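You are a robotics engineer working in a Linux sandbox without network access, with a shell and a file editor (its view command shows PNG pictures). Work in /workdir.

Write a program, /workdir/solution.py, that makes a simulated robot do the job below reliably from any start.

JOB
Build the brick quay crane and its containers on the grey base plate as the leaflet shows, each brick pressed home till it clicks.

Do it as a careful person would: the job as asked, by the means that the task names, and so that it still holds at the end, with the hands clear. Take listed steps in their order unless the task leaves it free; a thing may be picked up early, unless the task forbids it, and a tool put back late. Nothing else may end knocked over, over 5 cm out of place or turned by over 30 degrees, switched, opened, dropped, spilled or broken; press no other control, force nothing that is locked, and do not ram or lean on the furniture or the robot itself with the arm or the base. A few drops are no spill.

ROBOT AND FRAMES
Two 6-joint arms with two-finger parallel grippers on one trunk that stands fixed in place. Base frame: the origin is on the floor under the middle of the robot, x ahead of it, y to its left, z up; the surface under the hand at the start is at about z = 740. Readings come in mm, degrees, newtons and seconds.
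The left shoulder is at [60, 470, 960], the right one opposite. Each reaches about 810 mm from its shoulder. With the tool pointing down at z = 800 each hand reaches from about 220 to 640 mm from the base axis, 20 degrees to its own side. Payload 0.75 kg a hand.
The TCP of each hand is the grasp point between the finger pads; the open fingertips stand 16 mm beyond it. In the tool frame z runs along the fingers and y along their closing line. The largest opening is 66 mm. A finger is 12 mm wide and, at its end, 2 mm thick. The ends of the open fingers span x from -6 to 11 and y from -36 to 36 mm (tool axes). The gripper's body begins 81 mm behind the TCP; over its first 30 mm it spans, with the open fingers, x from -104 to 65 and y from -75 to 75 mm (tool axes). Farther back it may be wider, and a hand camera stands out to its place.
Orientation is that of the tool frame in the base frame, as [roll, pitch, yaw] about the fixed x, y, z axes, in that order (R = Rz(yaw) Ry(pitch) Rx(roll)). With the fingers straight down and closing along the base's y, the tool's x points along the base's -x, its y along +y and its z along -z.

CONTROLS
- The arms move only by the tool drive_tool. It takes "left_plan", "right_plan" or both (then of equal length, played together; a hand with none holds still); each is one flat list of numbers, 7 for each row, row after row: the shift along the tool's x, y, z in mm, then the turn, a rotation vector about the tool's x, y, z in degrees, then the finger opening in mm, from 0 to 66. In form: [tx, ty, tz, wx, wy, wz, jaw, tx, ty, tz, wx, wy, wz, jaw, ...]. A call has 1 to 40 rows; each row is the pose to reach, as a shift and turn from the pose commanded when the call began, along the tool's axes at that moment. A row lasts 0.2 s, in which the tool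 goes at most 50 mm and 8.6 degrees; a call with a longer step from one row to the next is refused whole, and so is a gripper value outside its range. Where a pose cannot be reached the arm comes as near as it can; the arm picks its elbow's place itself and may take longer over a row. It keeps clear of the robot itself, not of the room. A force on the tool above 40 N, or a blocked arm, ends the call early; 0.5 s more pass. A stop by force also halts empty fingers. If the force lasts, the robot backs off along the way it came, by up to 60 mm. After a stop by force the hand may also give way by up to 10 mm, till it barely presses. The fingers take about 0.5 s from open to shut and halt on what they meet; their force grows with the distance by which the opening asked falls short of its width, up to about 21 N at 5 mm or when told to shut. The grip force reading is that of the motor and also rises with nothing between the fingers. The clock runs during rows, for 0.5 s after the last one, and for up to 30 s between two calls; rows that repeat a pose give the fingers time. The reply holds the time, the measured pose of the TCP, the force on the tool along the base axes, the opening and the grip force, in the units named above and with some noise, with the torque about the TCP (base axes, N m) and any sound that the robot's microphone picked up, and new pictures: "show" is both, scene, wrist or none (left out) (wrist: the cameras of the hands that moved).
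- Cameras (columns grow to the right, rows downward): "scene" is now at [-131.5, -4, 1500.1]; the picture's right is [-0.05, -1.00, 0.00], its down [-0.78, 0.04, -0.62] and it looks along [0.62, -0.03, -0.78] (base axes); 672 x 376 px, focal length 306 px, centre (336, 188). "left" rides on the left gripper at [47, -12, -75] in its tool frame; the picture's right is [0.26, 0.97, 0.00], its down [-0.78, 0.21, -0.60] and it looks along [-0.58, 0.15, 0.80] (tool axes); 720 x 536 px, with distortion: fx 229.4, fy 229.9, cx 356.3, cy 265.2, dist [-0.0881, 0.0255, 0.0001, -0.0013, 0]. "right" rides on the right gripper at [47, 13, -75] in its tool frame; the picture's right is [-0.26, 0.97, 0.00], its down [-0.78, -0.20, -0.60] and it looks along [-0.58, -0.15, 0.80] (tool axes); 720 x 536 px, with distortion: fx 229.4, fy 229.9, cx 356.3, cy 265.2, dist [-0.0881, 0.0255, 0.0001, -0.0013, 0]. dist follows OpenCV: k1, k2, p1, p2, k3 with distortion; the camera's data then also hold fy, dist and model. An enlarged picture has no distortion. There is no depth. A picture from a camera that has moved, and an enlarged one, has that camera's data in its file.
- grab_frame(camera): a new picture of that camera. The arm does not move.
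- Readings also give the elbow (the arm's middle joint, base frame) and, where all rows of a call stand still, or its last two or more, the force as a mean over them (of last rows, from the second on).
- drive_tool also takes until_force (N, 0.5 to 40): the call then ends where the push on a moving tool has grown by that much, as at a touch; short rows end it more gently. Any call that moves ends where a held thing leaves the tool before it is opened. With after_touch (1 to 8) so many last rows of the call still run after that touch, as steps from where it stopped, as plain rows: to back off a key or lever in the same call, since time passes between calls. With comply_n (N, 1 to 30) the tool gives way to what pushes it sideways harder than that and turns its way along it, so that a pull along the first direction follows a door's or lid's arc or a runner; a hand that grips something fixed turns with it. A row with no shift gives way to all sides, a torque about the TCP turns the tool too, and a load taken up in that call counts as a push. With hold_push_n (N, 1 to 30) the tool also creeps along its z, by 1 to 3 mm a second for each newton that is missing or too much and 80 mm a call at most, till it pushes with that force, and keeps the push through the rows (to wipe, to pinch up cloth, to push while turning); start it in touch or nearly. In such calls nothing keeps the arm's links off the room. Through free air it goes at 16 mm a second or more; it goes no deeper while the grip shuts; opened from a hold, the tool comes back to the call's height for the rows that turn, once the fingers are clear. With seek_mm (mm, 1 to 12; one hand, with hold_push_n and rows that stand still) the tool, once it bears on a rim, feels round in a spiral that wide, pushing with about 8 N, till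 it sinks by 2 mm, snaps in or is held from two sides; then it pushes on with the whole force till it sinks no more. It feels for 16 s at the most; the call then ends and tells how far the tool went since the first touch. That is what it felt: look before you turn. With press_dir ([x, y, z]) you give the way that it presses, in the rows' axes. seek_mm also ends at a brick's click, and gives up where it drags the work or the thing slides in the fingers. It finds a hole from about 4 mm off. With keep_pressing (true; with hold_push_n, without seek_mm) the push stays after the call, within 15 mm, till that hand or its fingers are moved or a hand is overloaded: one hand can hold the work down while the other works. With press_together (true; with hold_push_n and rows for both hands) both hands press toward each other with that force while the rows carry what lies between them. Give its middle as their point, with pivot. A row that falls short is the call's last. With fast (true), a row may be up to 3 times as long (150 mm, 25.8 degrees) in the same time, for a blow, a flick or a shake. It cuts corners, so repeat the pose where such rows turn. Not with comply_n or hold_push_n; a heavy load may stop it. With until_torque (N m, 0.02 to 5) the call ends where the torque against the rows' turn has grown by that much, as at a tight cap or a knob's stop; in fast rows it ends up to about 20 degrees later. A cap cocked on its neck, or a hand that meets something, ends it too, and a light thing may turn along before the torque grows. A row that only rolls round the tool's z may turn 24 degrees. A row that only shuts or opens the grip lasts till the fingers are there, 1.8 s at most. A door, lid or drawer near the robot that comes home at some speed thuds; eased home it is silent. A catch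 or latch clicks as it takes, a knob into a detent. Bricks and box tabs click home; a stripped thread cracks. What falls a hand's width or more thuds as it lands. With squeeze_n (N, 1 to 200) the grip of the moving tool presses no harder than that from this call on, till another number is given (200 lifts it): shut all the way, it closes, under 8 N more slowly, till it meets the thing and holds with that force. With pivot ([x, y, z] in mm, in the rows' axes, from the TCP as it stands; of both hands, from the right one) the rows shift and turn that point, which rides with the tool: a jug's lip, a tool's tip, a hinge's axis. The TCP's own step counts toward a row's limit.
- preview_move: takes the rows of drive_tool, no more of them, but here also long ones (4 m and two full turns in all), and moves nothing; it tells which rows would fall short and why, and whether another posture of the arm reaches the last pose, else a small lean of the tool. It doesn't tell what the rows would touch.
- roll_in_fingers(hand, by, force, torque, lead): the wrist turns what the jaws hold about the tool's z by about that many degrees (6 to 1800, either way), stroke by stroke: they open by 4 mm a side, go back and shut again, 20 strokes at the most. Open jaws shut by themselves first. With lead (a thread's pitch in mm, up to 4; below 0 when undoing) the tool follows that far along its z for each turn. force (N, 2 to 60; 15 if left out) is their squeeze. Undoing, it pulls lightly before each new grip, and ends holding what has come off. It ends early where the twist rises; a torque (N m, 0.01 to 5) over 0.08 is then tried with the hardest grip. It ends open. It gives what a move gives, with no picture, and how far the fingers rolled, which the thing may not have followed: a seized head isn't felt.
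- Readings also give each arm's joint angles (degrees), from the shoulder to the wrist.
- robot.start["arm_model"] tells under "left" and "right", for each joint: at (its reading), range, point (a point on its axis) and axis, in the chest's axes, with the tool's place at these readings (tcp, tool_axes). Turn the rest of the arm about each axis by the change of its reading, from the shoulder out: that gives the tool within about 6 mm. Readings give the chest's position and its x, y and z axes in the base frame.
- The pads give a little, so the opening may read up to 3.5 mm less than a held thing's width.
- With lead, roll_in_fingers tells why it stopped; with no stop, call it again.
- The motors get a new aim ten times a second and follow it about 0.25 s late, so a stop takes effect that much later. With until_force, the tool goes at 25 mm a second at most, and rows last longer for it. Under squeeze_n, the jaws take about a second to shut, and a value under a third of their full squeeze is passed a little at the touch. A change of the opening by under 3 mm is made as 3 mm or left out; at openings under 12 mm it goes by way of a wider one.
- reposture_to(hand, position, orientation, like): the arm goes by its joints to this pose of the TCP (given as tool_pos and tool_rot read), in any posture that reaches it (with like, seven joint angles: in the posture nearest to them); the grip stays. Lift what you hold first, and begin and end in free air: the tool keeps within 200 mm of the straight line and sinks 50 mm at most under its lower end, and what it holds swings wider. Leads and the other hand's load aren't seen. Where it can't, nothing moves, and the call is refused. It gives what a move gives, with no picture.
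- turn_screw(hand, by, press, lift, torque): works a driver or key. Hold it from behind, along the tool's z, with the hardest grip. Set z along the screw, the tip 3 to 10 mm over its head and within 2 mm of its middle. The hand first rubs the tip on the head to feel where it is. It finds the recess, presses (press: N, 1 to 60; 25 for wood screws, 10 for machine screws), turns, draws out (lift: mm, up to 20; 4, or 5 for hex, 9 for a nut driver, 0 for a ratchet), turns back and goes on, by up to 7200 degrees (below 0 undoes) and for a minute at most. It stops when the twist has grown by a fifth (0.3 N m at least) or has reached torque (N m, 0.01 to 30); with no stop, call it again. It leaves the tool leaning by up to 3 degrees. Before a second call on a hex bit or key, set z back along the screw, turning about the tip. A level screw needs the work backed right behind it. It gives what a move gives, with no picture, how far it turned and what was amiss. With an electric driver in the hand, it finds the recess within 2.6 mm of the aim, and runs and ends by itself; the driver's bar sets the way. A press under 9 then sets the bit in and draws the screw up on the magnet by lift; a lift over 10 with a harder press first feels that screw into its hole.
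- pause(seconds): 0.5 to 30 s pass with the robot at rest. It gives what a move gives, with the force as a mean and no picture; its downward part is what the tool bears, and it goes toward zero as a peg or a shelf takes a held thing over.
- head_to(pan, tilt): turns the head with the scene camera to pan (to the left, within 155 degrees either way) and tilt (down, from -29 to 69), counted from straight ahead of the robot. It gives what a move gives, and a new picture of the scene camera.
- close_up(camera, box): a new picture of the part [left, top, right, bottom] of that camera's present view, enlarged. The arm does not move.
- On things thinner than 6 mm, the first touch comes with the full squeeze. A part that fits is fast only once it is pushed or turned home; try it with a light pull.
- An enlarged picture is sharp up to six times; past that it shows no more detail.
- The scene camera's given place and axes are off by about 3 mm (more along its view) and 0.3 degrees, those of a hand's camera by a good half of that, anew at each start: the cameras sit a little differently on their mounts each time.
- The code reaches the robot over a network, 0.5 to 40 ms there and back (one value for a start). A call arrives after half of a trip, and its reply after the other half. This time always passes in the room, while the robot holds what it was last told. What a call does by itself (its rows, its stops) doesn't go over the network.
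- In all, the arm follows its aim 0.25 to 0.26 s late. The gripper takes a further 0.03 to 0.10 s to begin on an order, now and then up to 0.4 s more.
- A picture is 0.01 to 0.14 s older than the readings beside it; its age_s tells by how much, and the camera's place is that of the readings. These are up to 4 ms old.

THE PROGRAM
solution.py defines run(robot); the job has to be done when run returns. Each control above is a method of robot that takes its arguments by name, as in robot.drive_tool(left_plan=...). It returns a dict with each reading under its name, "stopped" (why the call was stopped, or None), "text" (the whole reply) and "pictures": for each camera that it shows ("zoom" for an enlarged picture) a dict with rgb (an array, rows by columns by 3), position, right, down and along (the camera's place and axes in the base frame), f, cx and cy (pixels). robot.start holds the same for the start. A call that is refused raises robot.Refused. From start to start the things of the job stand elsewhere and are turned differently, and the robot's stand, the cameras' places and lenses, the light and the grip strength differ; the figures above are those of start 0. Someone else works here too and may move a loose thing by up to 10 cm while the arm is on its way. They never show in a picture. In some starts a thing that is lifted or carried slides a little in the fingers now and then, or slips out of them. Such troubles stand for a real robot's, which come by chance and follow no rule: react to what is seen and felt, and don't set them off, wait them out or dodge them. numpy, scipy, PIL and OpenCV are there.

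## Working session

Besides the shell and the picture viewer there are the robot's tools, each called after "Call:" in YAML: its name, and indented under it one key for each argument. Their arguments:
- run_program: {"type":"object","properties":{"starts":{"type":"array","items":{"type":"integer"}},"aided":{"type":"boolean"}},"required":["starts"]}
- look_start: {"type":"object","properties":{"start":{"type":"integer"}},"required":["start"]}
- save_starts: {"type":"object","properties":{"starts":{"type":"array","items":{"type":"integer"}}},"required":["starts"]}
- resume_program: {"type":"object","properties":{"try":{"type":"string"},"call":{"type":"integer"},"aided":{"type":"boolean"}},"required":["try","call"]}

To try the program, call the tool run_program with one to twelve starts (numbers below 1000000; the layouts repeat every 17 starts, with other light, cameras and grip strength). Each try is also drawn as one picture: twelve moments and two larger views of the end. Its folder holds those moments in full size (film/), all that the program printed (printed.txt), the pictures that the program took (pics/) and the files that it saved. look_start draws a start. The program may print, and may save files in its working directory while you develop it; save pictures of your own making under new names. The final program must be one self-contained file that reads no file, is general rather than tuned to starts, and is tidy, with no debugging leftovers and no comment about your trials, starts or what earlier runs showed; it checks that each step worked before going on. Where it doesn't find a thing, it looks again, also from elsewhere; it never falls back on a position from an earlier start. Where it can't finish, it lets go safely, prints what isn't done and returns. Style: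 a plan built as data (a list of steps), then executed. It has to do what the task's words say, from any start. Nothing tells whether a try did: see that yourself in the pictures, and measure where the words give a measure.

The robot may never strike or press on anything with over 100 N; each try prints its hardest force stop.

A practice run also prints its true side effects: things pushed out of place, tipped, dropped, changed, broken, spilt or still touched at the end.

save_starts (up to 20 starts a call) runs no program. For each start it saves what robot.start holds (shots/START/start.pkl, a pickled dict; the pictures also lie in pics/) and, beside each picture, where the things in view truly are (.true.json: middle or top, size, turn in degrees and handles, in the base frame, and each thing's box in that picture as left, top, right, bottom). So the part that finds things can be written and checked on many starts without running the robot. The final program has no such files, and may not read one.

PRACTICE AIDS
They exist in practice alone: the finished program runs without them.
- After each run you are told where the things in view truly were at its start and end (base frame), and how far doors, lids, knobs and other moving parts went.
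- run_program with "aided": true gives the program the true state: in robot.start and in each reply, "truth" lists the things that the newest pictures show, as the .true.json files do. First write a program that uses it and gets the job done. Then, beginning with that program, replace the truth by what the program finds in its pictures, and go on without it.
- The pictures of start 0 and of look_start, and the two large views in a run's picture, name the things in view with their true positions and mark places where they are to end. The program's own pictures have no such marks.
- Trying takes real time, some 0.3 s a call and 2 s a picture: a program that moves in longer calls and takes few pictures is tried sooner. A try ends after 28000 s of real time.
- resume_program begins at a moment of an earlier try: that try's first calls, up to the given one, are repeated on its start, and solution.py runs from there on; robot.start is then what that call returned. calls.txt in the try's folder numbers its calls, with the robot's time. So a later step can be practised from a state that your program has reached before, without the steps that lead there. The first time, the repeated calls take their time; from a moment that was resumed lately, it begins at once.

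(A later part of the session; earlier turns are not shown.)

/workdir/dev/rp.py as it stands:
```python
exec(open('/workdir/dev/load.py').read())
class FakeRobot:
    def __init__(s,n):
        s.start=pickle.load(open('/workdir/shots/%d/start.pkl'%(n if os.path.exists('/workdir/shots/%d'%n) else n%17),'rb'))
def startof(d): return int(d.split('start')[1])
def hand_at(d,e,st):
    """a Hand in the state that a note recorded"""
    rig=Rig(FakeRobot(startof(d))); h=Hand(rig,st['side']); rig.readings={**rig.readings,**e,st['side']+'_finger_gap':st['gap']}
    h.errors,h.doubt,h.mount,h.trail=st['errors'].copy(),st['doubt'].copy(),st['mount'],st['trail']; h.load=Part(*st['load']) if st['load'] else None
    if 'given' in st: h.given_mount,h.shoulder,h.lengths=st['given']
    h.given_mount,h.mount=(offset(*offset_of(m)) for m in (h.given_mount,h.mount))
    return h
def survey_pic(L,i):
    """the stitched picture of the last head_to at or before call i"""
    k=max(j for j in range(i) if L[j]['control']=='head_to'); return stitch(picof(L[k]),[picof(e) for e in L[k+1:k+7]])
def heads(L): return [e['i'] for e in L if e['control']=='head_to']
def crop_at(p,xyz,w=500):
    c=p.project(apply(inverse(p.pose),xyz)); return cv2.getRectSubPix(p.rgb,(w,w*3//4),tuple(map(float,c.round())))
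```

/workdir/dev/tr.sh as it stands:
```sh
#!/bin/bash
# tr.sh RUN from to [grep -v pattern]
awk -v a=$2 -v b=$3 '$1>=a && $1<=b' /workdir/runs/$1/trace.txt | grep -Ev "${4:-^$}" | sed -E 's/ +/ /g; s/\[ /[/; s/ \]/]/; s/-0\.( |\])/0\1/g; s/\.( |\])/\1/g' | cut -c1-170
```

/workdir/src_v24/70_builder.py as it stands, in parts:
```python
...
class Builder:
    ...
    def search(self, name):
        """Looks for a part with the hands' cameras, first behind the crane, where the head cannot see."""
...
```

View /workdir/runs/024_start101/film.png

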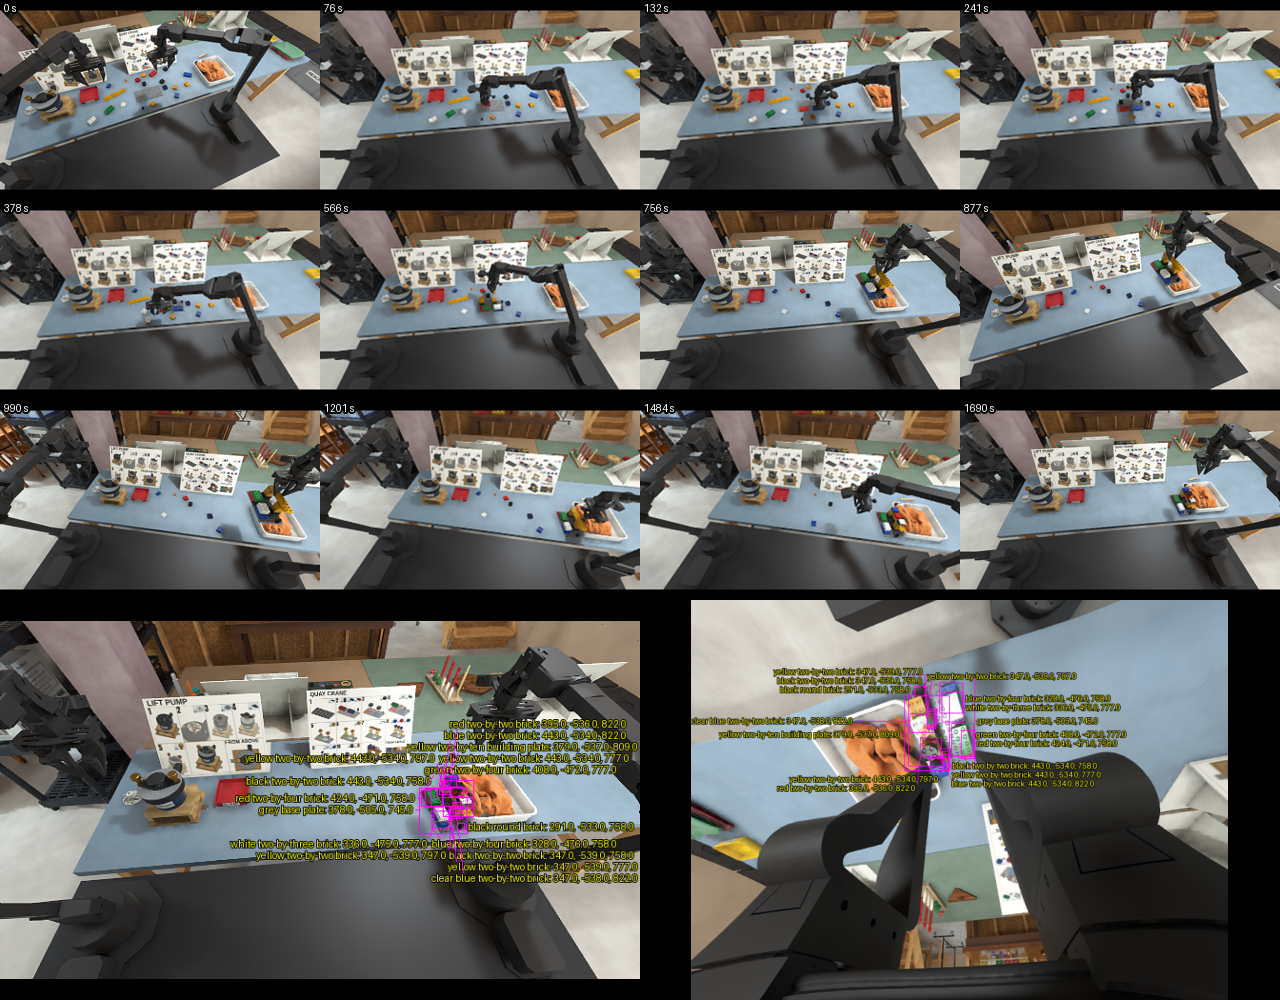

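```bash
cd /workdir && dev/tr.sh 024_start101 350 375; echo; dev/tr.sh 024_start102 1 62 'locate.*\[.*\]$^' | tail -32
```

```text
 350 locate 0.88 817 [-1 0 0.5 -0.1 0.1 0]
 351 descend miss [0.2 -0.6 0] Fz 3.70
 352 locate 0.80 635 [0 -0.4 0.6 -0.1 0.2 0]
 353 grip 30.80
 355 load 0.85 612 [0.2 -0.1 0.1 0 0 -0.3] gap 30.80 over 0.1
 355 fit_on right
 357 locate 0.80 1010 [0.6 -1.1 -0.2 0.1 0 0]
 358 load 0.83 612 [0 0 0 0 0 0] gap 30.80 over 0.1
 358 rel [3.1 -1.5 26.9 -1.1 -0.9 -0.3] miss 3.54
 359 descend miss [0.2 -1 -0.2] Fz 1.90
 360 locate 0.75 965 [-0.4 -0.1 0 0.2 -0.1 0.2]
 361 load 0.83 612 [0 0 0 -0.1 0 0] gap 30.80 over 0.1
 361 rel [1 -0.1 3.9 -0.1 -0.1 0.1] miss 1.07
 362 descend miss [-0.3 -0.2 -0.1] Fz 4.00
 363 locate 0.75 947 [0.2 0 -0.2 0 0 -0.1]
 364 load 0.83 612 [0 0 0 0 0 0] gap 30.80 over 0.1
 364 rel [0 -0.4 4.1 0.2 0.2 -0.1] miss 0.44
 365 press 12 moved [0.3 0 -0.8] F [-0.5 -0.6 15.6]
 366 press 20 moved [0 0 -0.2] F [-3.5 -3.8 21.7]
 367 press 0 moved [-0.9 -0.3 -0.1] F [-7.3 -7.7 0.6]
 368 locate 0.76 945 [0.4 -0.5 0 0 0 0]
 369 load 0.83 612 [0 0 0 -0.1 0 0] gap 30.80 over 0.2
 369 rel [0 -0.3 3.3 0.1 -0.1 0] miss 0.35
 370 descend miss [0.1 -0.3 -1.3] Fz 0.40
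 371 locate 0.73 949 [0.5 -0.2 3.3 -0.3 -0.1 0.1]
 372 load 0.83 612 [0 0 0 0 0.1 0] gap 30.80 over 0.2
 372 rel [-0.2 -0.3 -0.5 0.1 -0.1 0.1] miss 0.44
 373 descend miss [-0.7 0.1 0.9] Fz -0.70
 374 locate 0.41 962 [-0.7 -1.4 0.9 -0.1 0.2 0.1]
 374 locate 0.41 962 [-0.7 -1.4 0.9 -0.1 0.2 0.1]
 374 !!!! fit_on the base plate is not where it was

 22 locate 0.80 193 [-0.3 -0.1 0 0 0 0.2]
 22 locate 0.75 227 [-0.2 -0.6 0 -0.1 -0.1 0.2]
 22 locate 0.62 259 [-0.1 -0.3 0 -0.1 0.1 -0.4]
 22 locate 0.80 269 [0 0.1 0.1 0 0 0.1]
 22 locate 0.68 253 [0.5 -0.2 -0.2 -0.1 0.1 -0.4]
 22 locate 0.89 203 [0.3 0.3 0.1 -0.1 -0.1 0.5]
 22 locate 0.81 247 [-0.1 0.2 0 0 -0.1 -0.2]
 22 locate 0.72 108 [0 0.8 -0.1 0 0 17.4]
 22 locate 0.79 401 [-0.4 0.7 0.1 0 0 -0.1]
 22 locate 0.63 259 [-0.5 0.5 0.1 0.1 -0.1 -0.2]
 22 locate 0.84 259 [-0.7 0.3 0 0 0 -0.1]
 22 locate 0.00 0 [0 0 0 0 0 0]
 22 locate 0.77 53 [-0.4 0.3 0 0 0 0]
 22 locate 0.00 0 [0 0 0 0 0 0]
 22 locate 0.00 17 [0 2 0 0 0 0]
 22 calibrated [0.4 0.1 -0.2 -0.7 0.7 1.2 7.9 8 0.1] mount [-0.5 2.5 1.4]
 22 pick right red 2x4 [584.4 -125.1 103] lean 6 roll 7 twist -0 open 48 cost 3.4
 25 locate 0.71 340 [-0.8 0.4 0.2 0 -0.1 0]
 26 descend miss [-0.4 -0.8 -1.3] Fz 3.50
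 27 locate 0.75 340 [-0.1 0.1 0 0 0 0]
 28 grip 31.30
 30 load 0.00 0 [0.2 1.2 -0.2 6.1 0 0] gap 31.30 over -5.4
 30 put_down right
 31 >> ['stopped in row 13 (right hand): the held thing left the tool; the commanded pose is now the measured one']
 31 !!!! put_down the right arm was stopped in row 13 (right hand): the held thing left the tool; the commanded pose is now the measured one
 42 survey plate [419.5 -76 -97.2] loose 19 built 0
 42 == STEP 0 red 2x4 t=92
 42 pick right red 2x4 [474.3 -138.3 -35.7] lean -12 roll 0 twist -0 open 48 cost 2.0
 45 locate 0.34 431 [-4 -2 -0.2 0.2 0 4.1]
 45 !!!! pick the red 2x4 is not where it was
 55 survey plate [419.5 -76 -97.2] loose 19 built 0
 55 == STEP 0 red 2x4 t=129
```

```bash
cd /workdir && a=$(grep -m1 'STEP 2' runs/024_start103/trace.txt | awk '{print $1}'); dev/tr.sh 024_start103 $a 140 'descend' | head -90
```

```text
 67 fitted True
 67 == STEP 2 black bollard t=138
 76 calibrate left
 76 locate 0.76 216 [0 0.2 0.2 0 0 -0.2]
 76 locate 0.78 170 [0.4 0 0 0 0.2 -0.2]
 76 locate 0.73 431 [0.6 0.3 -0.1 0.1 0 0.1]
 76 locate 0.00 19 [0 0 0 0 0 0]
 76 locate 0.70 115 [0.7 -0.1 -0.1 0 -0.1 1.8]
 76 locate 0.64 253 [0.6 0.4 -0.3 0 0 -0.4]
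 76 locate 0.00 0 [0 0 0 0 0 0]
 76 locate 0.64 259 [0.3 -0.2 -0.1 0 0.1 0]
 76 locate 0.80 431 [0 -0.1 0 -0.1 0 -0.1]
 76 locate 0.63 120 [0.4 -0.6 0 0 0.1 -1]
 76 locate 0.68 255 [-0.3 -0.7 -0.2 -0.1 0 -0.5]
 76 locate 0.00 0 [0 0 0 0 0 0]
 76 locate 0.58 108 [1.4 -0.9 -0.1 0 0 -9.4]
 76 locate 0.85 315 [-0.6 0.4 0.4 0 0 0]
 76 locate 0.71 259 [0.2 -0.8 0.1 0 -0.1 0.1]
 76 locate 0.60 1967 [1.2 -0.6 0.6 0 0 0]
 76 locate 0.72 259 [-0.3 -0.5 0.1 -0.1 0 0]
 76 calibrated [-1 0.2 0 3.1 -0.2 2 -0.9 -4 0.4] mount [-1.6 0.3 0.3]
 76 pick left black bollard [546 131.7 121.9] lean 6 roll 0 twist -0 open 32 cost 2.5
 80 locate 0.76 113 [0.2 0.2 0 0 0 9.9]
 82 locate 0.69 113 [0.3 0.1 0 0 0 -3.9]
 83 grip 14.40
 85 load 0.56 75 [0.2 0.3 0 0.3 -0.2 0] gap 14.40 over -5.9
 85 put_down left
 88 load 0.61 75 [0 0 0 0.1 -0.1 0] gap 14.40 over -5.8
 91 put [280 -21 0]
 91 pick right black bollard [280 -21 165] lean 0 roll 0 twist -0 open 32 cost 0.0
 95 locate 0.77 114 [0.4 0.1 0 0 0 11]
 97 locate 0.69 114 [0.1 0.1 -0.1 0.1 -0.1 10.4]
 98 grip 14.40
 100 load 0.61 70 [0.9 -0.2 -1.2 -0.2 1.2 0] gap 14.40 over -6.7
 100 fit_on right
 104 locate 0.76 1222 [0.6 -0.3 0.1 0 0 0]
 105 load 0.61 70 [0 0 0 -0.1 0 0] gap 14.40 over -6.7
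 105 rel [-1.1 0 40.2 0.1 -0.1 0.3] miss 1.07
 107 locate 0.73 948 [-0.2 0.1 -0.2 0 0.1 0]
 108 load 0.61 70 [0 0 0 0 0 0] gap 14.40 over -6.7
 108 rel [-0.6 -0.2 3.8 0 0.1 0] miss 0.59
 110 locate 0.72 910 [-0.1 0 0.1 -0.1 0 0]
 111 load 0.55 70 [0 0 0 0 0 0] gap 14.40 over -6.7
 111 rel [-1 1 2.8 0.1 0.2 -0.1] miss 1.40
 111 lower -1.09
 113 locate 0.72 898 [0.2 0.1 0.1 0 0 0.1]
 114 load 0.55 70 [0.6 -0.2 -1.1 0 0 0] gap 14.40 over -6.7
 114 rel [0.6 0.3 1.8 0 0 -0.1] miss 0.64
 116 locate 0.71 909 [-1.3 0.8 -0.1 0 0 0.6]
 117 load 0.56 70 [0 0 0 -0.1 0 0] gap 14.40 over -6.7
 117 rel [1 -2.1 2.8 -0.2 0.2 -0.6] miss 2.32
 119 locate 0.71 917 [0 0.1 -0.1 -0.1 0 0]
 120 load 0.53 70 [0 0 0 0.1 0 0] gap 14.40 over -6.7
 120 rel [-1.8 1.8 2.8 0.4 0.4 0.4] miss 2.52
 122 locate 0.72 901 [-0.2 0.2 0.2 0 0 0.1]
 123 load 0.54 70 [0 0 0 0 0 0] gap 14.40 over -6.7
 123 rel [0.8 -0.1 2 -0.1 -0.1 -0.1] miss 0.78
 125 locate 0.71 909 [0.2 -0.3 0.1 0 0 -0.1]
 126 load 0.55 70 [0 0 0 0 0 0] gap 14.40 over -6.7
 126 rel [-0.3 0.4 2.7 -0.1 0.1 0.3] miss 0.51
 127 press 10 moved [-0.1 -0.3 -0.4] F [-0.6 -0.4 13.9]
 128 press 15 moved [0.1 0.1 -0.2] F [-3.7 -3.3 18.5]
 129 press 0 moved [-0.6 -0.4 0.1] F [-3.5 -3.6 1.3]
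 130 locate 0.72 909 [0.1 0.1 -0.1 0 0 -0.1]
 131 load 0.54 70 [0.1 0 0 0 -0.2 0] gap 14.40 over -6.8
 131 rel [-0.1 0.1 2.6 -0.2 -0.2 0.3] miss 0.15
 133 fitted False
 133 push_home
 135 locate 0.73 1429 [0.3 -0.1 0.1 0 -0.1 0]
 137 press 14 moved [-0.9 -1.5 -0.6] F [1.4 0.9 20.5]
 138 press 21 moved [-0.1 0 0] F [-1.9 -2 24.4]
 139 press 0 moved [-0.2 -0.1 0.1] F [-2.7 -1.4 1.7]
```

```bash
cd /workdir && a=$(grep -m1 'STEP 18' runs/024_start106/trace.txt | awk '{print $1}'); dev/tr.sh 024_start106 $a 9999 'locate' | awk '/search/{n++} n<1' | cut -c1-110| tail -62; grep 'stopped' runs/024_start106/trace.txt | cut -c1-200
```

```text
 661 load 0.60 66 [0 0 0 0.1 0 0] gap 14.40 over -8.1
 661 rel [0 0.2 3 0 0.3 0.3] miss 0.17
 662 press 10 moved [-0.1 -0.5 -0.3] F [10.7 8.6 17.7]
 663 press 15 moved [-0.1 0 -0.1] F [12.2 9.7 21.5]
 664 press 0 moved [-0.1 0.3 0] F [17 13.3 6.3]
 666 load 0.59 66 [0.1 -0.1 0 -0.3 -0.3 0] gap 14.40 over -8.1
 666 rel [0.1 0.4 2.9 0 -0.3 0.6] miss 0.39
 668 fitted False
 668 push_home
 671 descend miss [0 -0.3 3] Fz 2.00
 672 press 14 moved [-0.9 -1.1 -0.1] F [-3.3 -1.2 18.1]
 673 press 21 moved [-0.1 -0.2 -0.1] F [-13.7 -9.5 21.2]
 674 press 0 moved [-0.5 0 0.6] F [4 3.1 3]
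 678 descend miss [-0.6 0.2 3] Fz 3.90
 679 press 14 moved [-0.2 -0.2 -0.1] F [-11.7 -8.3 16.7]
 680 press 21 moved [0.1 -0.2 -0.1] F [11.1 8 29.3]
 681 press 27 moved [-0.2 -0.1 0.1] F [6.1 4.8 30.7]
 682 press 0 moved [-0.2 0.3 0] F [-3.3 -3 1.6]
 687 descend miss [1.2 -1.6 4] Fz 7.50
 688 press 14 moved [0.2 0.1 0] F [-11 -4.2 19.3]
 689 press 21 moved [0.1 -0.1 0] F [-6.2 -3.2 26.2]
 690 press 27 moved [0.1 0 0.1] F [-9.8 -4.1 31]
 691 press 0 moved [-0.2 0.1 0] F [17.2 6.1 1.9]
 695 descend miss [-0.9 -0.5 -0.9] Fz 1.50
 696 press 14 moved [0.5 0 -0.1] F [ 2 1.6 17]
 697 press 21 moved [0 -0.1 0] F [ 8.2 7.9 26.6]
 698 press 27 moved [0 -0.1 0] F [ 9.2 6.7 32 ]
 699 press 0 moved [-0.7 -0.1 0] F [4.1 4.6 5 ]
 704 descend miss [-0.5 -0.1 -0.8] Fz 1.80
 705 press 14 moved [0.2 -0.2 -0.4] F [-2.7 -1.5 15.7]
 706 press 21 moved [0.1 -0.1 0] F [-5.4 -4.2 22.6]
 707 press 27 moved [0.1 0 -0.1] F [ 3.1 1 30.2]
 708 press 0 moved [-0.3 0.2 0] F [-3.8 -3.2 1.7]
 712 descend miss [2.1 0.8 3.7] Fz 10.00
 713 press 14 moved [-1.9 -1.4 -0.7] F [-14.7 -13 17.5]
 714 press 21 moved [-0.4 -0.3 0] F [-16.3 -15.4 23 ]
 715 >> ['stopped in row 6 (right hand): the force on the tool passed its limit at 40 N (the readings are from
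 715 !!!! press the right arm was stopped in row 6 (right hand): the force on the tool passed its limit at 40 
 717 press 0 moved [-0.7 -0.7 0.3] F [9.8 9.7 2.2]
 721 descend miss [-0.3 -0.9 -0.6] Fz 1.00
 722 press 14 moved [0.1 -0.2 -0.3] F [12.5 9.8 19.2]
 723 press 21 moved [0.1 0 0] F [-9.2 -7.7 22.4]
 724 press 27 moved [-0.1 -0.2 0.1] F [-13.9 -13.2 26]
 725 press 0 moved [0 0.6 -0.1] F [15 12.9 7.5]
 729 descend miss [-1.3 -0.3 -0.6] Fz -0.80
 730 press 14 moved [-4.2 -3.4 -16] F [4.7 2.6 9.9]
 731 press 21 moved [0 -0.3 -0.1] F [12.8 9.7 28.8]
 732 press 27 moved [0 -0.1 0.1] F [-2.9 -2.7 29.7]
 733 press 0 moved [-0.2 0.4 0] F [9.7 7 5 ]
 737 descend miss [-1.2 -0.2 -1.2] Fz -1.10
 738 press 14 moved [-4.8 -3.5 -15.8] F [11.9 9.1 13.4]
 739 press 21 moved [0.1 -0.2 0] F [ 6.8 4.9 26.2]
 740 press 27 moved [0 -0.1 0] F [-6.3 -4.4 28.1]
 741 >> ['stopped in row 4 (right hand): the force on the tool passed its limit at 40 N (the readings are from
 741 !!!! press the right arm was stopped in row 4 (right hand): the force on the tool passed its limit at 40 
 743 press 0 moved [-1.1 -0.7 0.3] F [4.3 4 2.2]
 745 home False
 745 pushed False
 745 pick right orange lamp [543.8 -138.3 -57.4] lean 0 roll 0 twist -0 open 32 cost 0.2
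 747 !!!! pick the orange lamp is not where it was
 770 survey plate [510.7 -132.2 -57.5] loose 0 built 18
 770 == STEP 18 orange lamp t=1440
 423       >> ['stopped in row 6 (right hand): the force on the tool passed its limit at 40 N (the readings are from after the stop); the commanded pose is now the measured one']
 423 !!!! press the right arm was stopped in row 6 (right hand): the force on the tool passed its limit at 40 N (the readings are from after the stop); the commanded pose is now the measured one
 715       >> ['stopped in row 6 (right hand): the force on the tool passed its limit at 40 N (the readings are from after the stop); the commanded pose is now the measured one']
 715 !!!! press the right arm was stopped in row 6 (right hand): the force on the tool passed its limit at 40 N (the readings are from after the stop); the commanded pose is now the measured one
 741       >> ['stopped in row 4 (right hand): the force on the tool passed its limit at 40 N (the readings are from after the stop); the commanded pose is now the measured one']
 741 !!!! press the right arm was stopped in row 4 (right hand): the force on the tool passed its limit at 40 N (the readings are from after the stop); the commanded pose is now the measured one
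```

```bash
cd /workdir && dev/tr.sh 024_start106 640 661 'locate' | cut -c1-110; cat > dev/nar.py <<'EOF'
# narrow parts: felt correction, taps, presses
import sys,glob,re
for a in sys.argv[1:]:
  for d in sorted(glob.glob('/workdir/runs/'+a)):
    on=False; out=''
    for l in open(d+'/trace.txt'):
        w=l.split()
        if 'STEP' in l:
            if out: print(d[-12:],out)
            out=''; on='bollard' in l or 'lamp' in l; nm=w[-2]
        if not on or len(w)<2: continue
        if w[1]=='fit_on': out+=nm[:4]; k=0
        if w[1]=='rel':
            v=re.search(r'\[(.*)\]',l)[1].split(); k+=1
            if k>2: out+=' (%s)'%','.join('%.1f'%float(x) for x in v[:3])
        if w[1]=='lower': out+=' L'
        if w[1]=='press' and w[2]!='0': out+=' P'+w[2]
        if 'click' in l: out+=' *'
        if w[1]=='push_home': out+=' PUSH'
    if out: print(d[-12:],out[:200])
EOF
python3 dev/nar.py '02[34]*' | cut -c1-170
```

```text
 641 grip 14.40
 643 load 0.52 70 [0.5 0.1 0 -0.4 -0.9 0] gap 14.40 over -6.3
 643 fit_on right
 646 load 0.55 71 [0 0 0 -0.1 0 0] gap 14.40 over -6.2
 646 rel [2.4 -0.9 42.3 -0.1 0 0.2] miss 2.61
 647 descend miss [-0.2 -0.8 -0.2] Fz 1.10
 649 load 0.57 71 [0 0 0 0 0 0] gap 14.40 over -6.2
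 649 rel [0.1 0.4 3.5 0.1 0.1 -0.1] miss 0.46
 650 descend miss [1.3 0.2 1.1] Fz 1.50
 652 load 0.60 72 [0 0 0 0 0 0] gap 14.40 over -6.2
 652 rel [0.8 0.8 5.2 0.4 0.2 0] miss 1.08
 652 lower 1.34
 653 descend miss [-0.1 -0.6 -0.7] Fz 0.70
 655 load 0.62 66 [0 -0.1 -0.8 0.2 2.4 0] gap 14.40 over -8.1
 655 rel [0.7 -0.3 2.4 0.2 2.5 -0.1] miss 0.71
 656 descend miss [-0.5 -0.5 -1] Fz 2.50
 658 load 0.60 66 [0 0 0 0.1 0 0] gap 14.40 over -8.1
 658 rel [0.7 0.6 3.1 0.2 0.1 0.2] miss 0.97
 659 descend miss [0.1 -0.2 -1] Fz -0.10
 661 load 0.60 66 [0 0 0 0.1 0 0] gap 14.40 over -8.1
 661 rel [0 0.2 3 0 0.3 0.3] miss 0.17
/023_start14 boll (-1.0,1.5,3.4) L (0.2,0.0,3.6) * P10
/023_start14 lamp (-0.4,1.1,3.9) L (-0.3,-0.7,3.8) (0.5,-0.0,3.2) * P10
/023_start51 boll (-0.1,0.3,4.4) L (0.4,-0.1,3.1) * P10
/023_start51 lamp (0.5,1.6,4.2) L (-1.2,-0.2,3.8) (0.6,-0.5,3.1) (0.0,0.1,3.6) * P10
/023_start53 boll (-0.8,1.0,4.3) L (0.2,0.1,2.7) * P10
/023_start53 lamp (-0.3,0.6,3.5) L (-0.1,0.2,3.7) * P10
/023_start54 boll (-0.2,0.0,4.8) L (-0.3,1.0,3.9) (0.4,-0.0,2.9) * P10
/023_start54 lamp (-1.2,1.1,2.9) L (0.2,-0.1,2.9) * P10
/023_start55 boll (1.0,-0.6,5.5) L (0.9,1.3,3.9) (-0.2,-0.1,2.8) * P10
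/023_start55 lamp (0.2,1.4,4.5) L (-0.2,0.7,3.7) (0.4,-0.0,2.7) * P10
/023_start56 boll (-0.6,0.9,4.6) L (0.1,-0.0,2.8) * P10
/023_start56 lamp (-0.9,0.3,3.5) L (0.3,0.0,3.1) * P10
/023_start57 boll (-1.2,0.7,4.4) L (0.1,-0.0,2.4) * P10
/023_start57 lamp (0.5,0.6,4.9) L (0.5,-0.1,2.8) * P10
/023_start59 boll (0.6,0.2,5.5) L (0.4,0.0,2.8) * P10
/023_start59 lamp (-0.3,1.8,4.3) L (0.2,-0.1,3.0) * P10
/023_start61 boll (0.7,1.1,4.9) L (0.3,0.1,2.8) * P10
/023_start61 lamp (-0.4,1.4,5.4) L (0.3,0.1,2.7) * P10
/023_start63 boll (-0.0,0.3,4.0) L (0.4,-0.1,3.1) * P10
/023_start63 lamp (-0.2,0.6,4.1) L (0.4,-0.8,3.8) (-0.2,0.8,3.9) (0.3,0.0,3.1) * P10
/023_start64 boll (-0.4,1.9,4.6) L (1.1,-1.9,3.6) (-0.9,2.5,3.9) (-0.0,-0.2,3.5) * P10
/023_start64 lamp (-0.0,1.3,4.0) L (-0.7,-1.1,3.8) (-0.7,-0.6,3.8) (2.3,-0.2,2.6) (-0.9,0.9,2.6) (0.5,0.5,2.7) (-0.7,-0.6,2.6) (-0.9,0.3,2.6) (-0.1,-0.3,2.6) P10 * P15
/023_start67 boll (-0.5,-0.1,3.8) L (0.2,0.4,2.8) * P10
/023_start67 lamp (0.4,1.0,2.7) L (0.4,-0.0,2.4) P10 * P15
024_start100 boll (0.4,0.3,5.3) L (-2.7,1.0,7.1) (0.6,-0.1,6.9) (-0.5,0.3,1.4) P10 * P15
024_start100 lamp (0.2,1.5,4.6) L (-0.5,-0.3,4.0) (0.2,-0.1,3.1) * P10
024_start101 boll (0.4,0.9,4.0) L (0.7,-0.3,3.6) (-0.7,0.7,3.9) (0.4,-0.1,3.1) * P10
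024_start101 lamp (-0.0,1.7,4.2) L (-0.5,-0.3,4.0) P10 P15 (0.1,-0.8,3.9) (0.4,-1.0,4.4) (-0.3,0.9,3.8) L (0.2,-0.3,2.5) P10 * P15
024_start103 boll (-1.0,1.0,2.8) L (0.6,0.3,1.8) (1.0,-2.1,2.8) (-1.8,1.8,2.8) (0.8,-0.1,2.0) (-0.3,0.4,2.7) P10 P15 (-0.1,0.1,2.6) PUSH P14 P21 P14 P21 P27 P14 P21 P27 P
024_start104 boll (0.9,0.2,4.4) L (0.3,-0.1,2.6) * P10
024_start104 lamp (0.1,0.7,4.3) L (0.4,-0.1,3.2) * P10
024_start105 boll (-0.1,0.4,6.3) L (-1.0,0.6,3.8) (-0.3,-0.5,3.7) (-0.4,0.5,3.8) (-0.6,0.7,3.8) (0.5,-0.4,3.4) * P10
024_start105 lamp (-1.4,0.8,3.6) L (-0.7,-0.1,4.0) (0.3,-0.2,3.2) * P10
024_start106 boll (0.8,-0.8,5.3) L (-0.9,0.3,3.8) (-0.4,0.1,4.4) * P10
024_start106 lamp (0.8,0.8,5.2) L (0.7,-0.3,2.4) (0.7,0.6,3.1) (0.0,0.2,3.0) P10 P15 (0.1,0.4,2.9) PUSH P14 P21 P14 P21 P27 P14 P21 P27 P14 P21 P27 P14 P21 P27 P14 P21 P1
024_start107 boll (-0.9,0.7,4.4) L (0.2,1.0,3.8) (0.6,-0.6,3.8) (0.1,-0.0,2.8) * P10
024_start107 lamp (-0.8,1.2,4.6) L (0.1,-0.6,3.5) (0.1,0.2,4.0) * P10
024_start108 boll (-0.6,0.7,4.1) L (-0.2,-0.5,3.6) * P10
024_start108 lamp (-0.6,1.5,4.4) L (1.3,-0.9,3.9) (0.4,0.1,2.7) * P10
024_start109 boll (0.2,-0.0,4.1) L (0.1,-0.1,3.2) * P10
024_start109 lamp (-1.6,-1.2,4.2) L (0.6,-0.2,3.2) (-0.9,-0.6,4.0) (0.6,0.4,3.8) (0.2,0.8,3.9) (0.3,-0.3,3.1) * P10
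024_start110 boll (0.8,0.1,5.3) L (0.3,-0.1,3.3) * P10
024_start110 lamp (-0.2,2.1,4.5) L (0.7,-0.3,3.7) (-0.8,-0.7,3.8) (-0.5,0.7,3.8) (0.7,-0.2,3.0) (-1.3,1.5,3.8) (2.0,-1.8,3.8) (0.2,-0.0,3.4) * P10
024_start111 boll (-0.2,0.5,2.6) L (0.0,0.1,2.7) * P10
024_start111 lamp (-0.6,1.2,5.4) L (0.4,0.1,2.9) * P10
```

```bash
cd /workdir && cat dev/see.py; python3 dev/see.py g2 s480 c4 024_start103 100 111 114 126 && cp /tmp/a.png /tmp/a1.png && python3 dev/see.py s480 c4 024_start106 643 652 655 661 && python3 -c "
import cv2,numpy as np
a,b=cv2.imread('/tmp/a1.png'),cv2.imread('/tmp/a.png'); cv2.imwrite('/tmp/a.png',np.vstack([a,b]))"
```

```text
# see.py RUN call... : draws the logged fits
exec(open('/workdir/dev/rp.py').read())
CROP=False
def view(d,L,i,gain=1,marks=True):
    e=L[i-1]; N=e['notes']; p=picof(e)
    if 'load' in N:
        h=hand_at(d,e,N['load']); it=[(shape_of(h.load.name),inverse(h.mount)@N['found'],[h.fingers()]),(*h.fingers(),())]
    elif 'locate' in N:
        st=N['locate']; h=hand_at(d,e,st); sh=shape_of(st['shape'][0],tuple(Step(*x) for x in st['shape'][1])) if 'shape' in st else shape_of('base plate',tuple(PLAN[:st['built']]))
        it=[(sh,inverse(h.camera(p,N.get('after')))@N['found'],h.screens())]
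    else: it=[]
    if gain!=1: p.rgb=np.uint8(255*(p.rgb/255.)**(1/gain))
    if CROP:
        a=draw(p,it[:1],3,crop=1.5); e=visible_edges(p,*it[0]); px=(p.project(apply(it[0][1],e[:,:3]))+.5)*3-.5; c=(px.min(0)+px.max(0))/2
        return np.hstack([a,cv2.getRectSubPix(draw(p,[],3),a.shape[:2],(float(int(c[0])),float(int(c[1]))))])
    return draw(p,it if marks else [],1,dot=1)
if __name__=='__main__':
    ims=[]; lab=[]; gain=1; marks=True; size=(600,450); cols=3
    for a in sys.argv[1:]:
        if 'start' in a: d=a; L=loadrun(d)
        elif a[0]=='g': gain=float(a[1:])
        elif a[0]=='x': CROP=True; size=(600,300)
        elif a[0]=='m': marks=not marks
        elif a[0]=='s': size=(int(a[1:]),int(a[1:])*3//4)
        elif a[0]=='c': cols=int(a[1:])
        else: ims.append(view(d,L,int(a),gain,marks)); lab.append(d+' '+a)
    mont(ims,min(cols,len(ims)),size=size,labels=lab)
```

View /tmp/a.png

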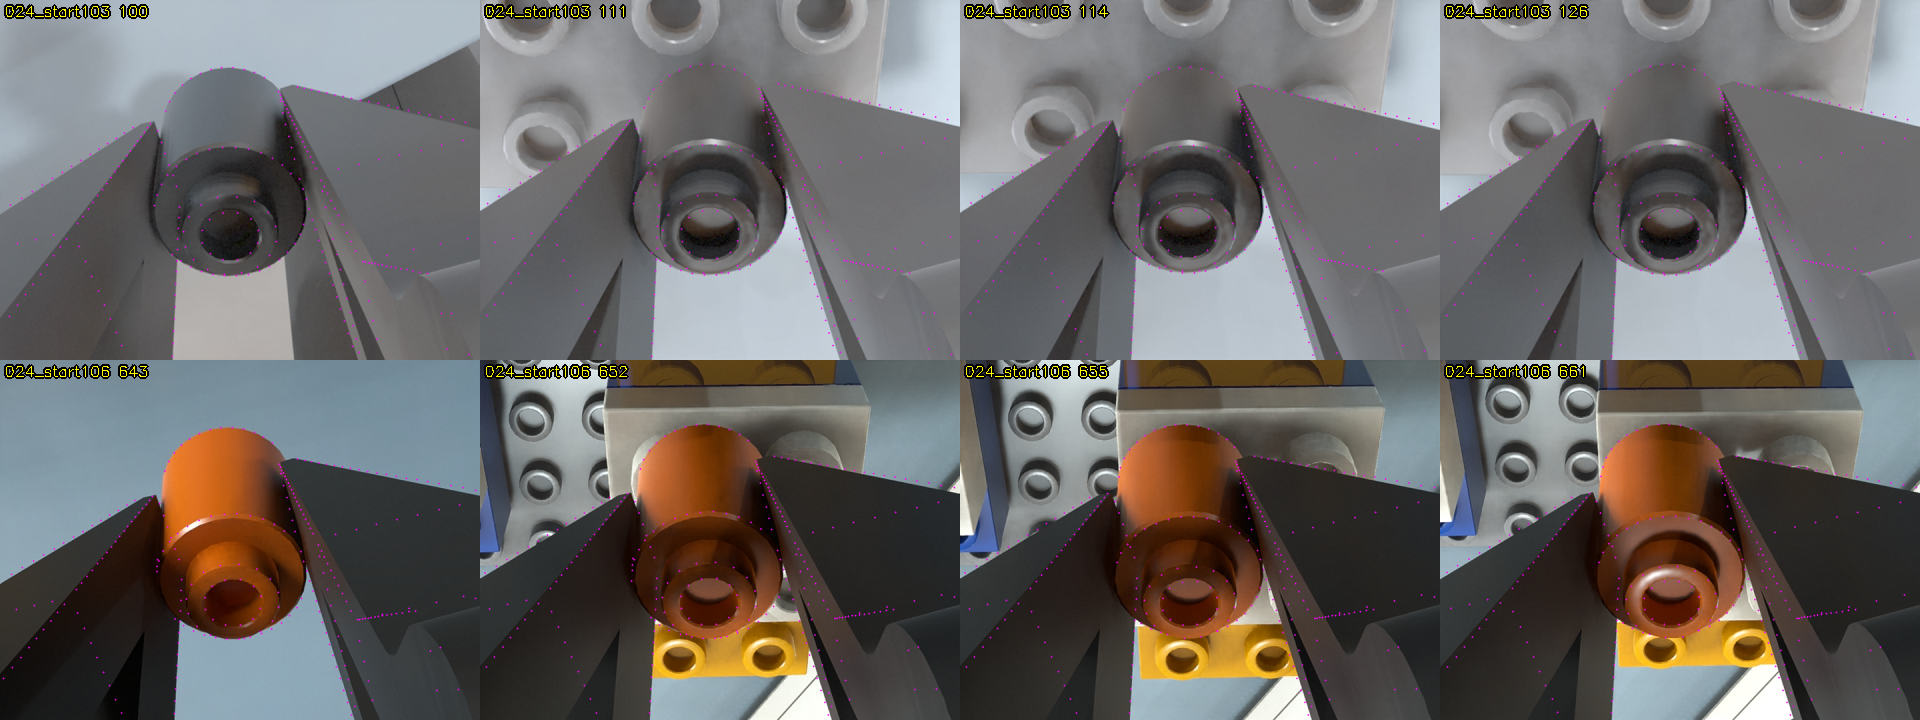

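```bash
cd /workdir && a=$(grep -m1 'lower' runs/024_start100/trace.txt | awk '{print $1}'); dev/tr.sh 024_start100 $a $((a+13)) | cut -c1-90; for r in 110 111 106; do echo == $r; grep 'STEP\|pop\|push_home' runs/024_start$r/trace.txt | grep -B1 'pop\|push' | cut -c1-80 | tr '\n' ';'; done
```

```text
 88 load 0.53 74 [0 0 0 0 0.1 0] gap 14.50 over -7.2
 88 rel [0.4 0.3 5.3 0.4 0.1 0] miss 0.52
 88 lower 1.42
 89 descend miss [1.7 2.4 3.2] Fz 11.20
 90 locate 0.72 964 [-0.6 1.1 0 -0.1 0.1 0.3]
 91 load 0.44 81 [-1.2 0.6 0 0.2 -0.8 0] gap 14.50 over -8.5
 91 rel [-2.7 1 7.1 0.7 -0.6 -0.3] miss 2.84
 92 descend miss [2.3 0.4 3] Fz 10.50
 93 locate 0.70 971 [-0.9 1.5 -0.1 -0.1 0 0.4]
 94 load 0.46 81 [0 0 0 0.1 0 0] gap 14.50 over -8.5
 94 rel [0.6 -0.1 6.9 0.8 0.3 -0.6] miss 0.61
 95 descend miss [0.3 0.5 -0.2] Fz 5.40
 96 locate 0.70 936 [0.3 0 -0.2 0 0 -0.1]
 97 load 0.60 74 [0.3 -0.3 -2.2 0.1 1.8 0] gap 14.50 over -10.8
 97 rel [-0.5 0.3 1.4 0.1 1.9 0.3] miss 0.58
 98 press 10 moved [0.1 -0.1 -0.6] F [ 3.3 1.5 12.7]
 99 >> ['heard: click']
 99 press 15 moved [-0.2 0.2 -0.4] F [0.9 1.5 18.6]
 100 press 0 moved [-0.2 0 -0.1] F [3.8 1.8 2.5]
== 110
 320 == STEP 9 yellow 2x2 t=603; 352       >> ['heard: pop']; 353  push_home;--; 395 == STEP 11 yellow beam t=734; 440  push_home;--; 507 == STEP 14 clear 2x2 t=936; 534       >> ['heard: pop']; 535  push_home;== 111
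  48 == STEP 1 blue 2x4 t=108;  73  push_home;--; 342 == STEP 11 yellow beam t=607; 375  push_home;--; 434 == STEP 14 clear 2x2 t=760; 458  push_home;== 106
 352 == STEP 11 yellow beam t=652; 396  push_home;--; 621 == STEP 18 orange lamp t=1154; 668  push_home;
```

```bash
cd /workdir && dev/tr.sh 024_start110 345 361 'locate|load' | cut -c1-90; echo; dev/tr.sh 024_start110 527 543 'locate|load' | cut -c1-90; echo; dev/tr.sh 024_start106 387 432 'locate|load|>> ..stop' | cut -c1-90; python3 dev/see.py g2 s480 c4 024_start100 88 91 94 97
```

```text
 345 rel [1 -1.3 3.9 0 -0.2 0.3] miss 1.70
 346 descend miss [-0.3 0.8 -0.7] Fz 1.90
 348 rel [-0.3 0.1 3.2 0.3 0.4 0] miss 0.29
 349 press 12 moved [-0.3 -0.5 -3.1] F [5.7 7 12.9]
 350 press 20 moved [0.1 -0.1 -0.1] F [ 8.8 8.8 24.1]
 351 >> ['heard: click']
 351 press 0 moved [-0.1 0.1 0] F [10.5 9.7 3.1]
 352 >> ['heard: pop']
 353 fitted False
 353 push_home
 356 >> ['heard: click']
 356 descend miss [-1.5 0.8 -1] Fz 0.30
 357 press 0 moved [-1 -1.7 0.4] F [-17.1 -17.6 -1.1]
 358 pushed True
 358 == STEP 10 yellow 2x2 t=665
 358 pick left yellow 2x2 [623.2 188.6 -27.8] lean -18 roll 7 twist -0 open 48 cost 4.2

 527 rel [1 0.6 3.9 0.3 0.1 -0.2] miss 1.21
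 528 descend miss [0.9 -0.2 -0.6] Fz 3.10
 530 rel [0.2 0.1 3.2 0.1 0.4 -0.1] miss 0.22
 531 press 12 moved [0.4 0.1 -2.3] F [ 7.2 6.9 11.7]
 532 press 20 moved [0 -0.5 -1.1] F [-1 -2 22.4]
 533 >> ['heard: click']
 533 press 0 moved [-0.4 0 0.1] F [-9.2 -7.9 2]
 534 >> ['heard: pop']
 535 fitted False
 535 push_home
 538 descend miss [0.3 -0.6 -1.1] Fz 1.60
 539 >> ['heard: click']
 539 press 14 moved [0.5 0.3 -0.5] F [-2 -1.5 17.3]
 540 press 0 moved [0.4 0.6 0.2] F [8.2 8 5.2]
 541 pushed True
 541 == STEP 15 white roof t=1002
 541 pick left white roof [554.5 206.4 -83.6] lean 0 roll 0 twist -0 open 48 cost 2.5

 387 descend miss [-0.4 -0.3 0] Fz 2.80
 389 rel [-0.2 -0.2 3.7 -0.1 0 0] miss 0.30
 390 press 12 moved [0.3 -0.1 -0.5] F [-8.9 -5.5 15.5]
 391 press 20 moved [-0.1 -0.2 -0.5] F [16.2 9.8 24.7]
 392 press 0 moved [-0.6 0.2 0.2] F [-21.5 -13.6 -1]
 394 rel [-0.1 -0.2 2.5 0 0 0] miss 0.27
 396 fitted False
 396 push_home
 399 descend miss [-0.7 -0.1 1.6] Fz 2.00
 400 press 14 moved [-0.2 -0.4 -1.7] F [6.8 6.7 16.8]
 401 press 21 moved [0 -0.1 0.1] F [-11.6 -11.8 22.8]
 402 press 0 moved [-0.4 0.1 0.3] F [4.3 4.7 3.4]
 406 descend miss [0.2 0.6 1.2] Fz 1.20
 407 press 14 moved [-0.4 -0.4 -1.7] F [-0.7 -0.5 16.4]
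 408 press 21 moved [0.1 -0.1 0] F [ 9.2 5.6 25.5]
 409 press 0 moved [-0.4 0.2 0] F [-1.6 -1.8 3.3]
 413 descend miss [-1 -1 0.1] Fz 2.00
 414 press 14 moved [-0.3 0.6 -0.4] F [13.4 11.9 17.9]
 415 press 21 moved [0.1 -0.1 -0.1] F [13.2 11 25.4]
 416 press 0 moved [-0.7 -0.3 -0.2] F [9.1 8.3 4.7]
 420 descend miss [0.3 -0.4 -0.2] Fz 0.20
 421 press 14 moved [0.1 -0.3 -0.1] F [ 0.8 0.7 17.3]
 422 press 21 moved [0 -0.2 -0.1] F [-0.7 -1.2 22.6]
 423 !!!! press the right arm was stopped in row 6 (right hand): the force on the tool pas
 425 press 0 moved [-0.3 -0.5 -0.2] F [-4.5 -5.1 1.2]
 429 descend miss [-1.2 -0.7 -0.2] Fz 1.30
 430 >> ['heard: click']
 430 press 14 moved [0.3 -0.5 -1] F [-3.7 -3.3 16.7]
 431 press 0 moved [0 0.2 -0.1] F [15.6 10.9 6.4]
 432 pushed True
 432 == STEP 12 blue 2x2 t=808
 432 pick right blue 2x2 [311.5 -353.7 124.8] lean -6 roll 0 twist -0 open 48 cost 0.5
```

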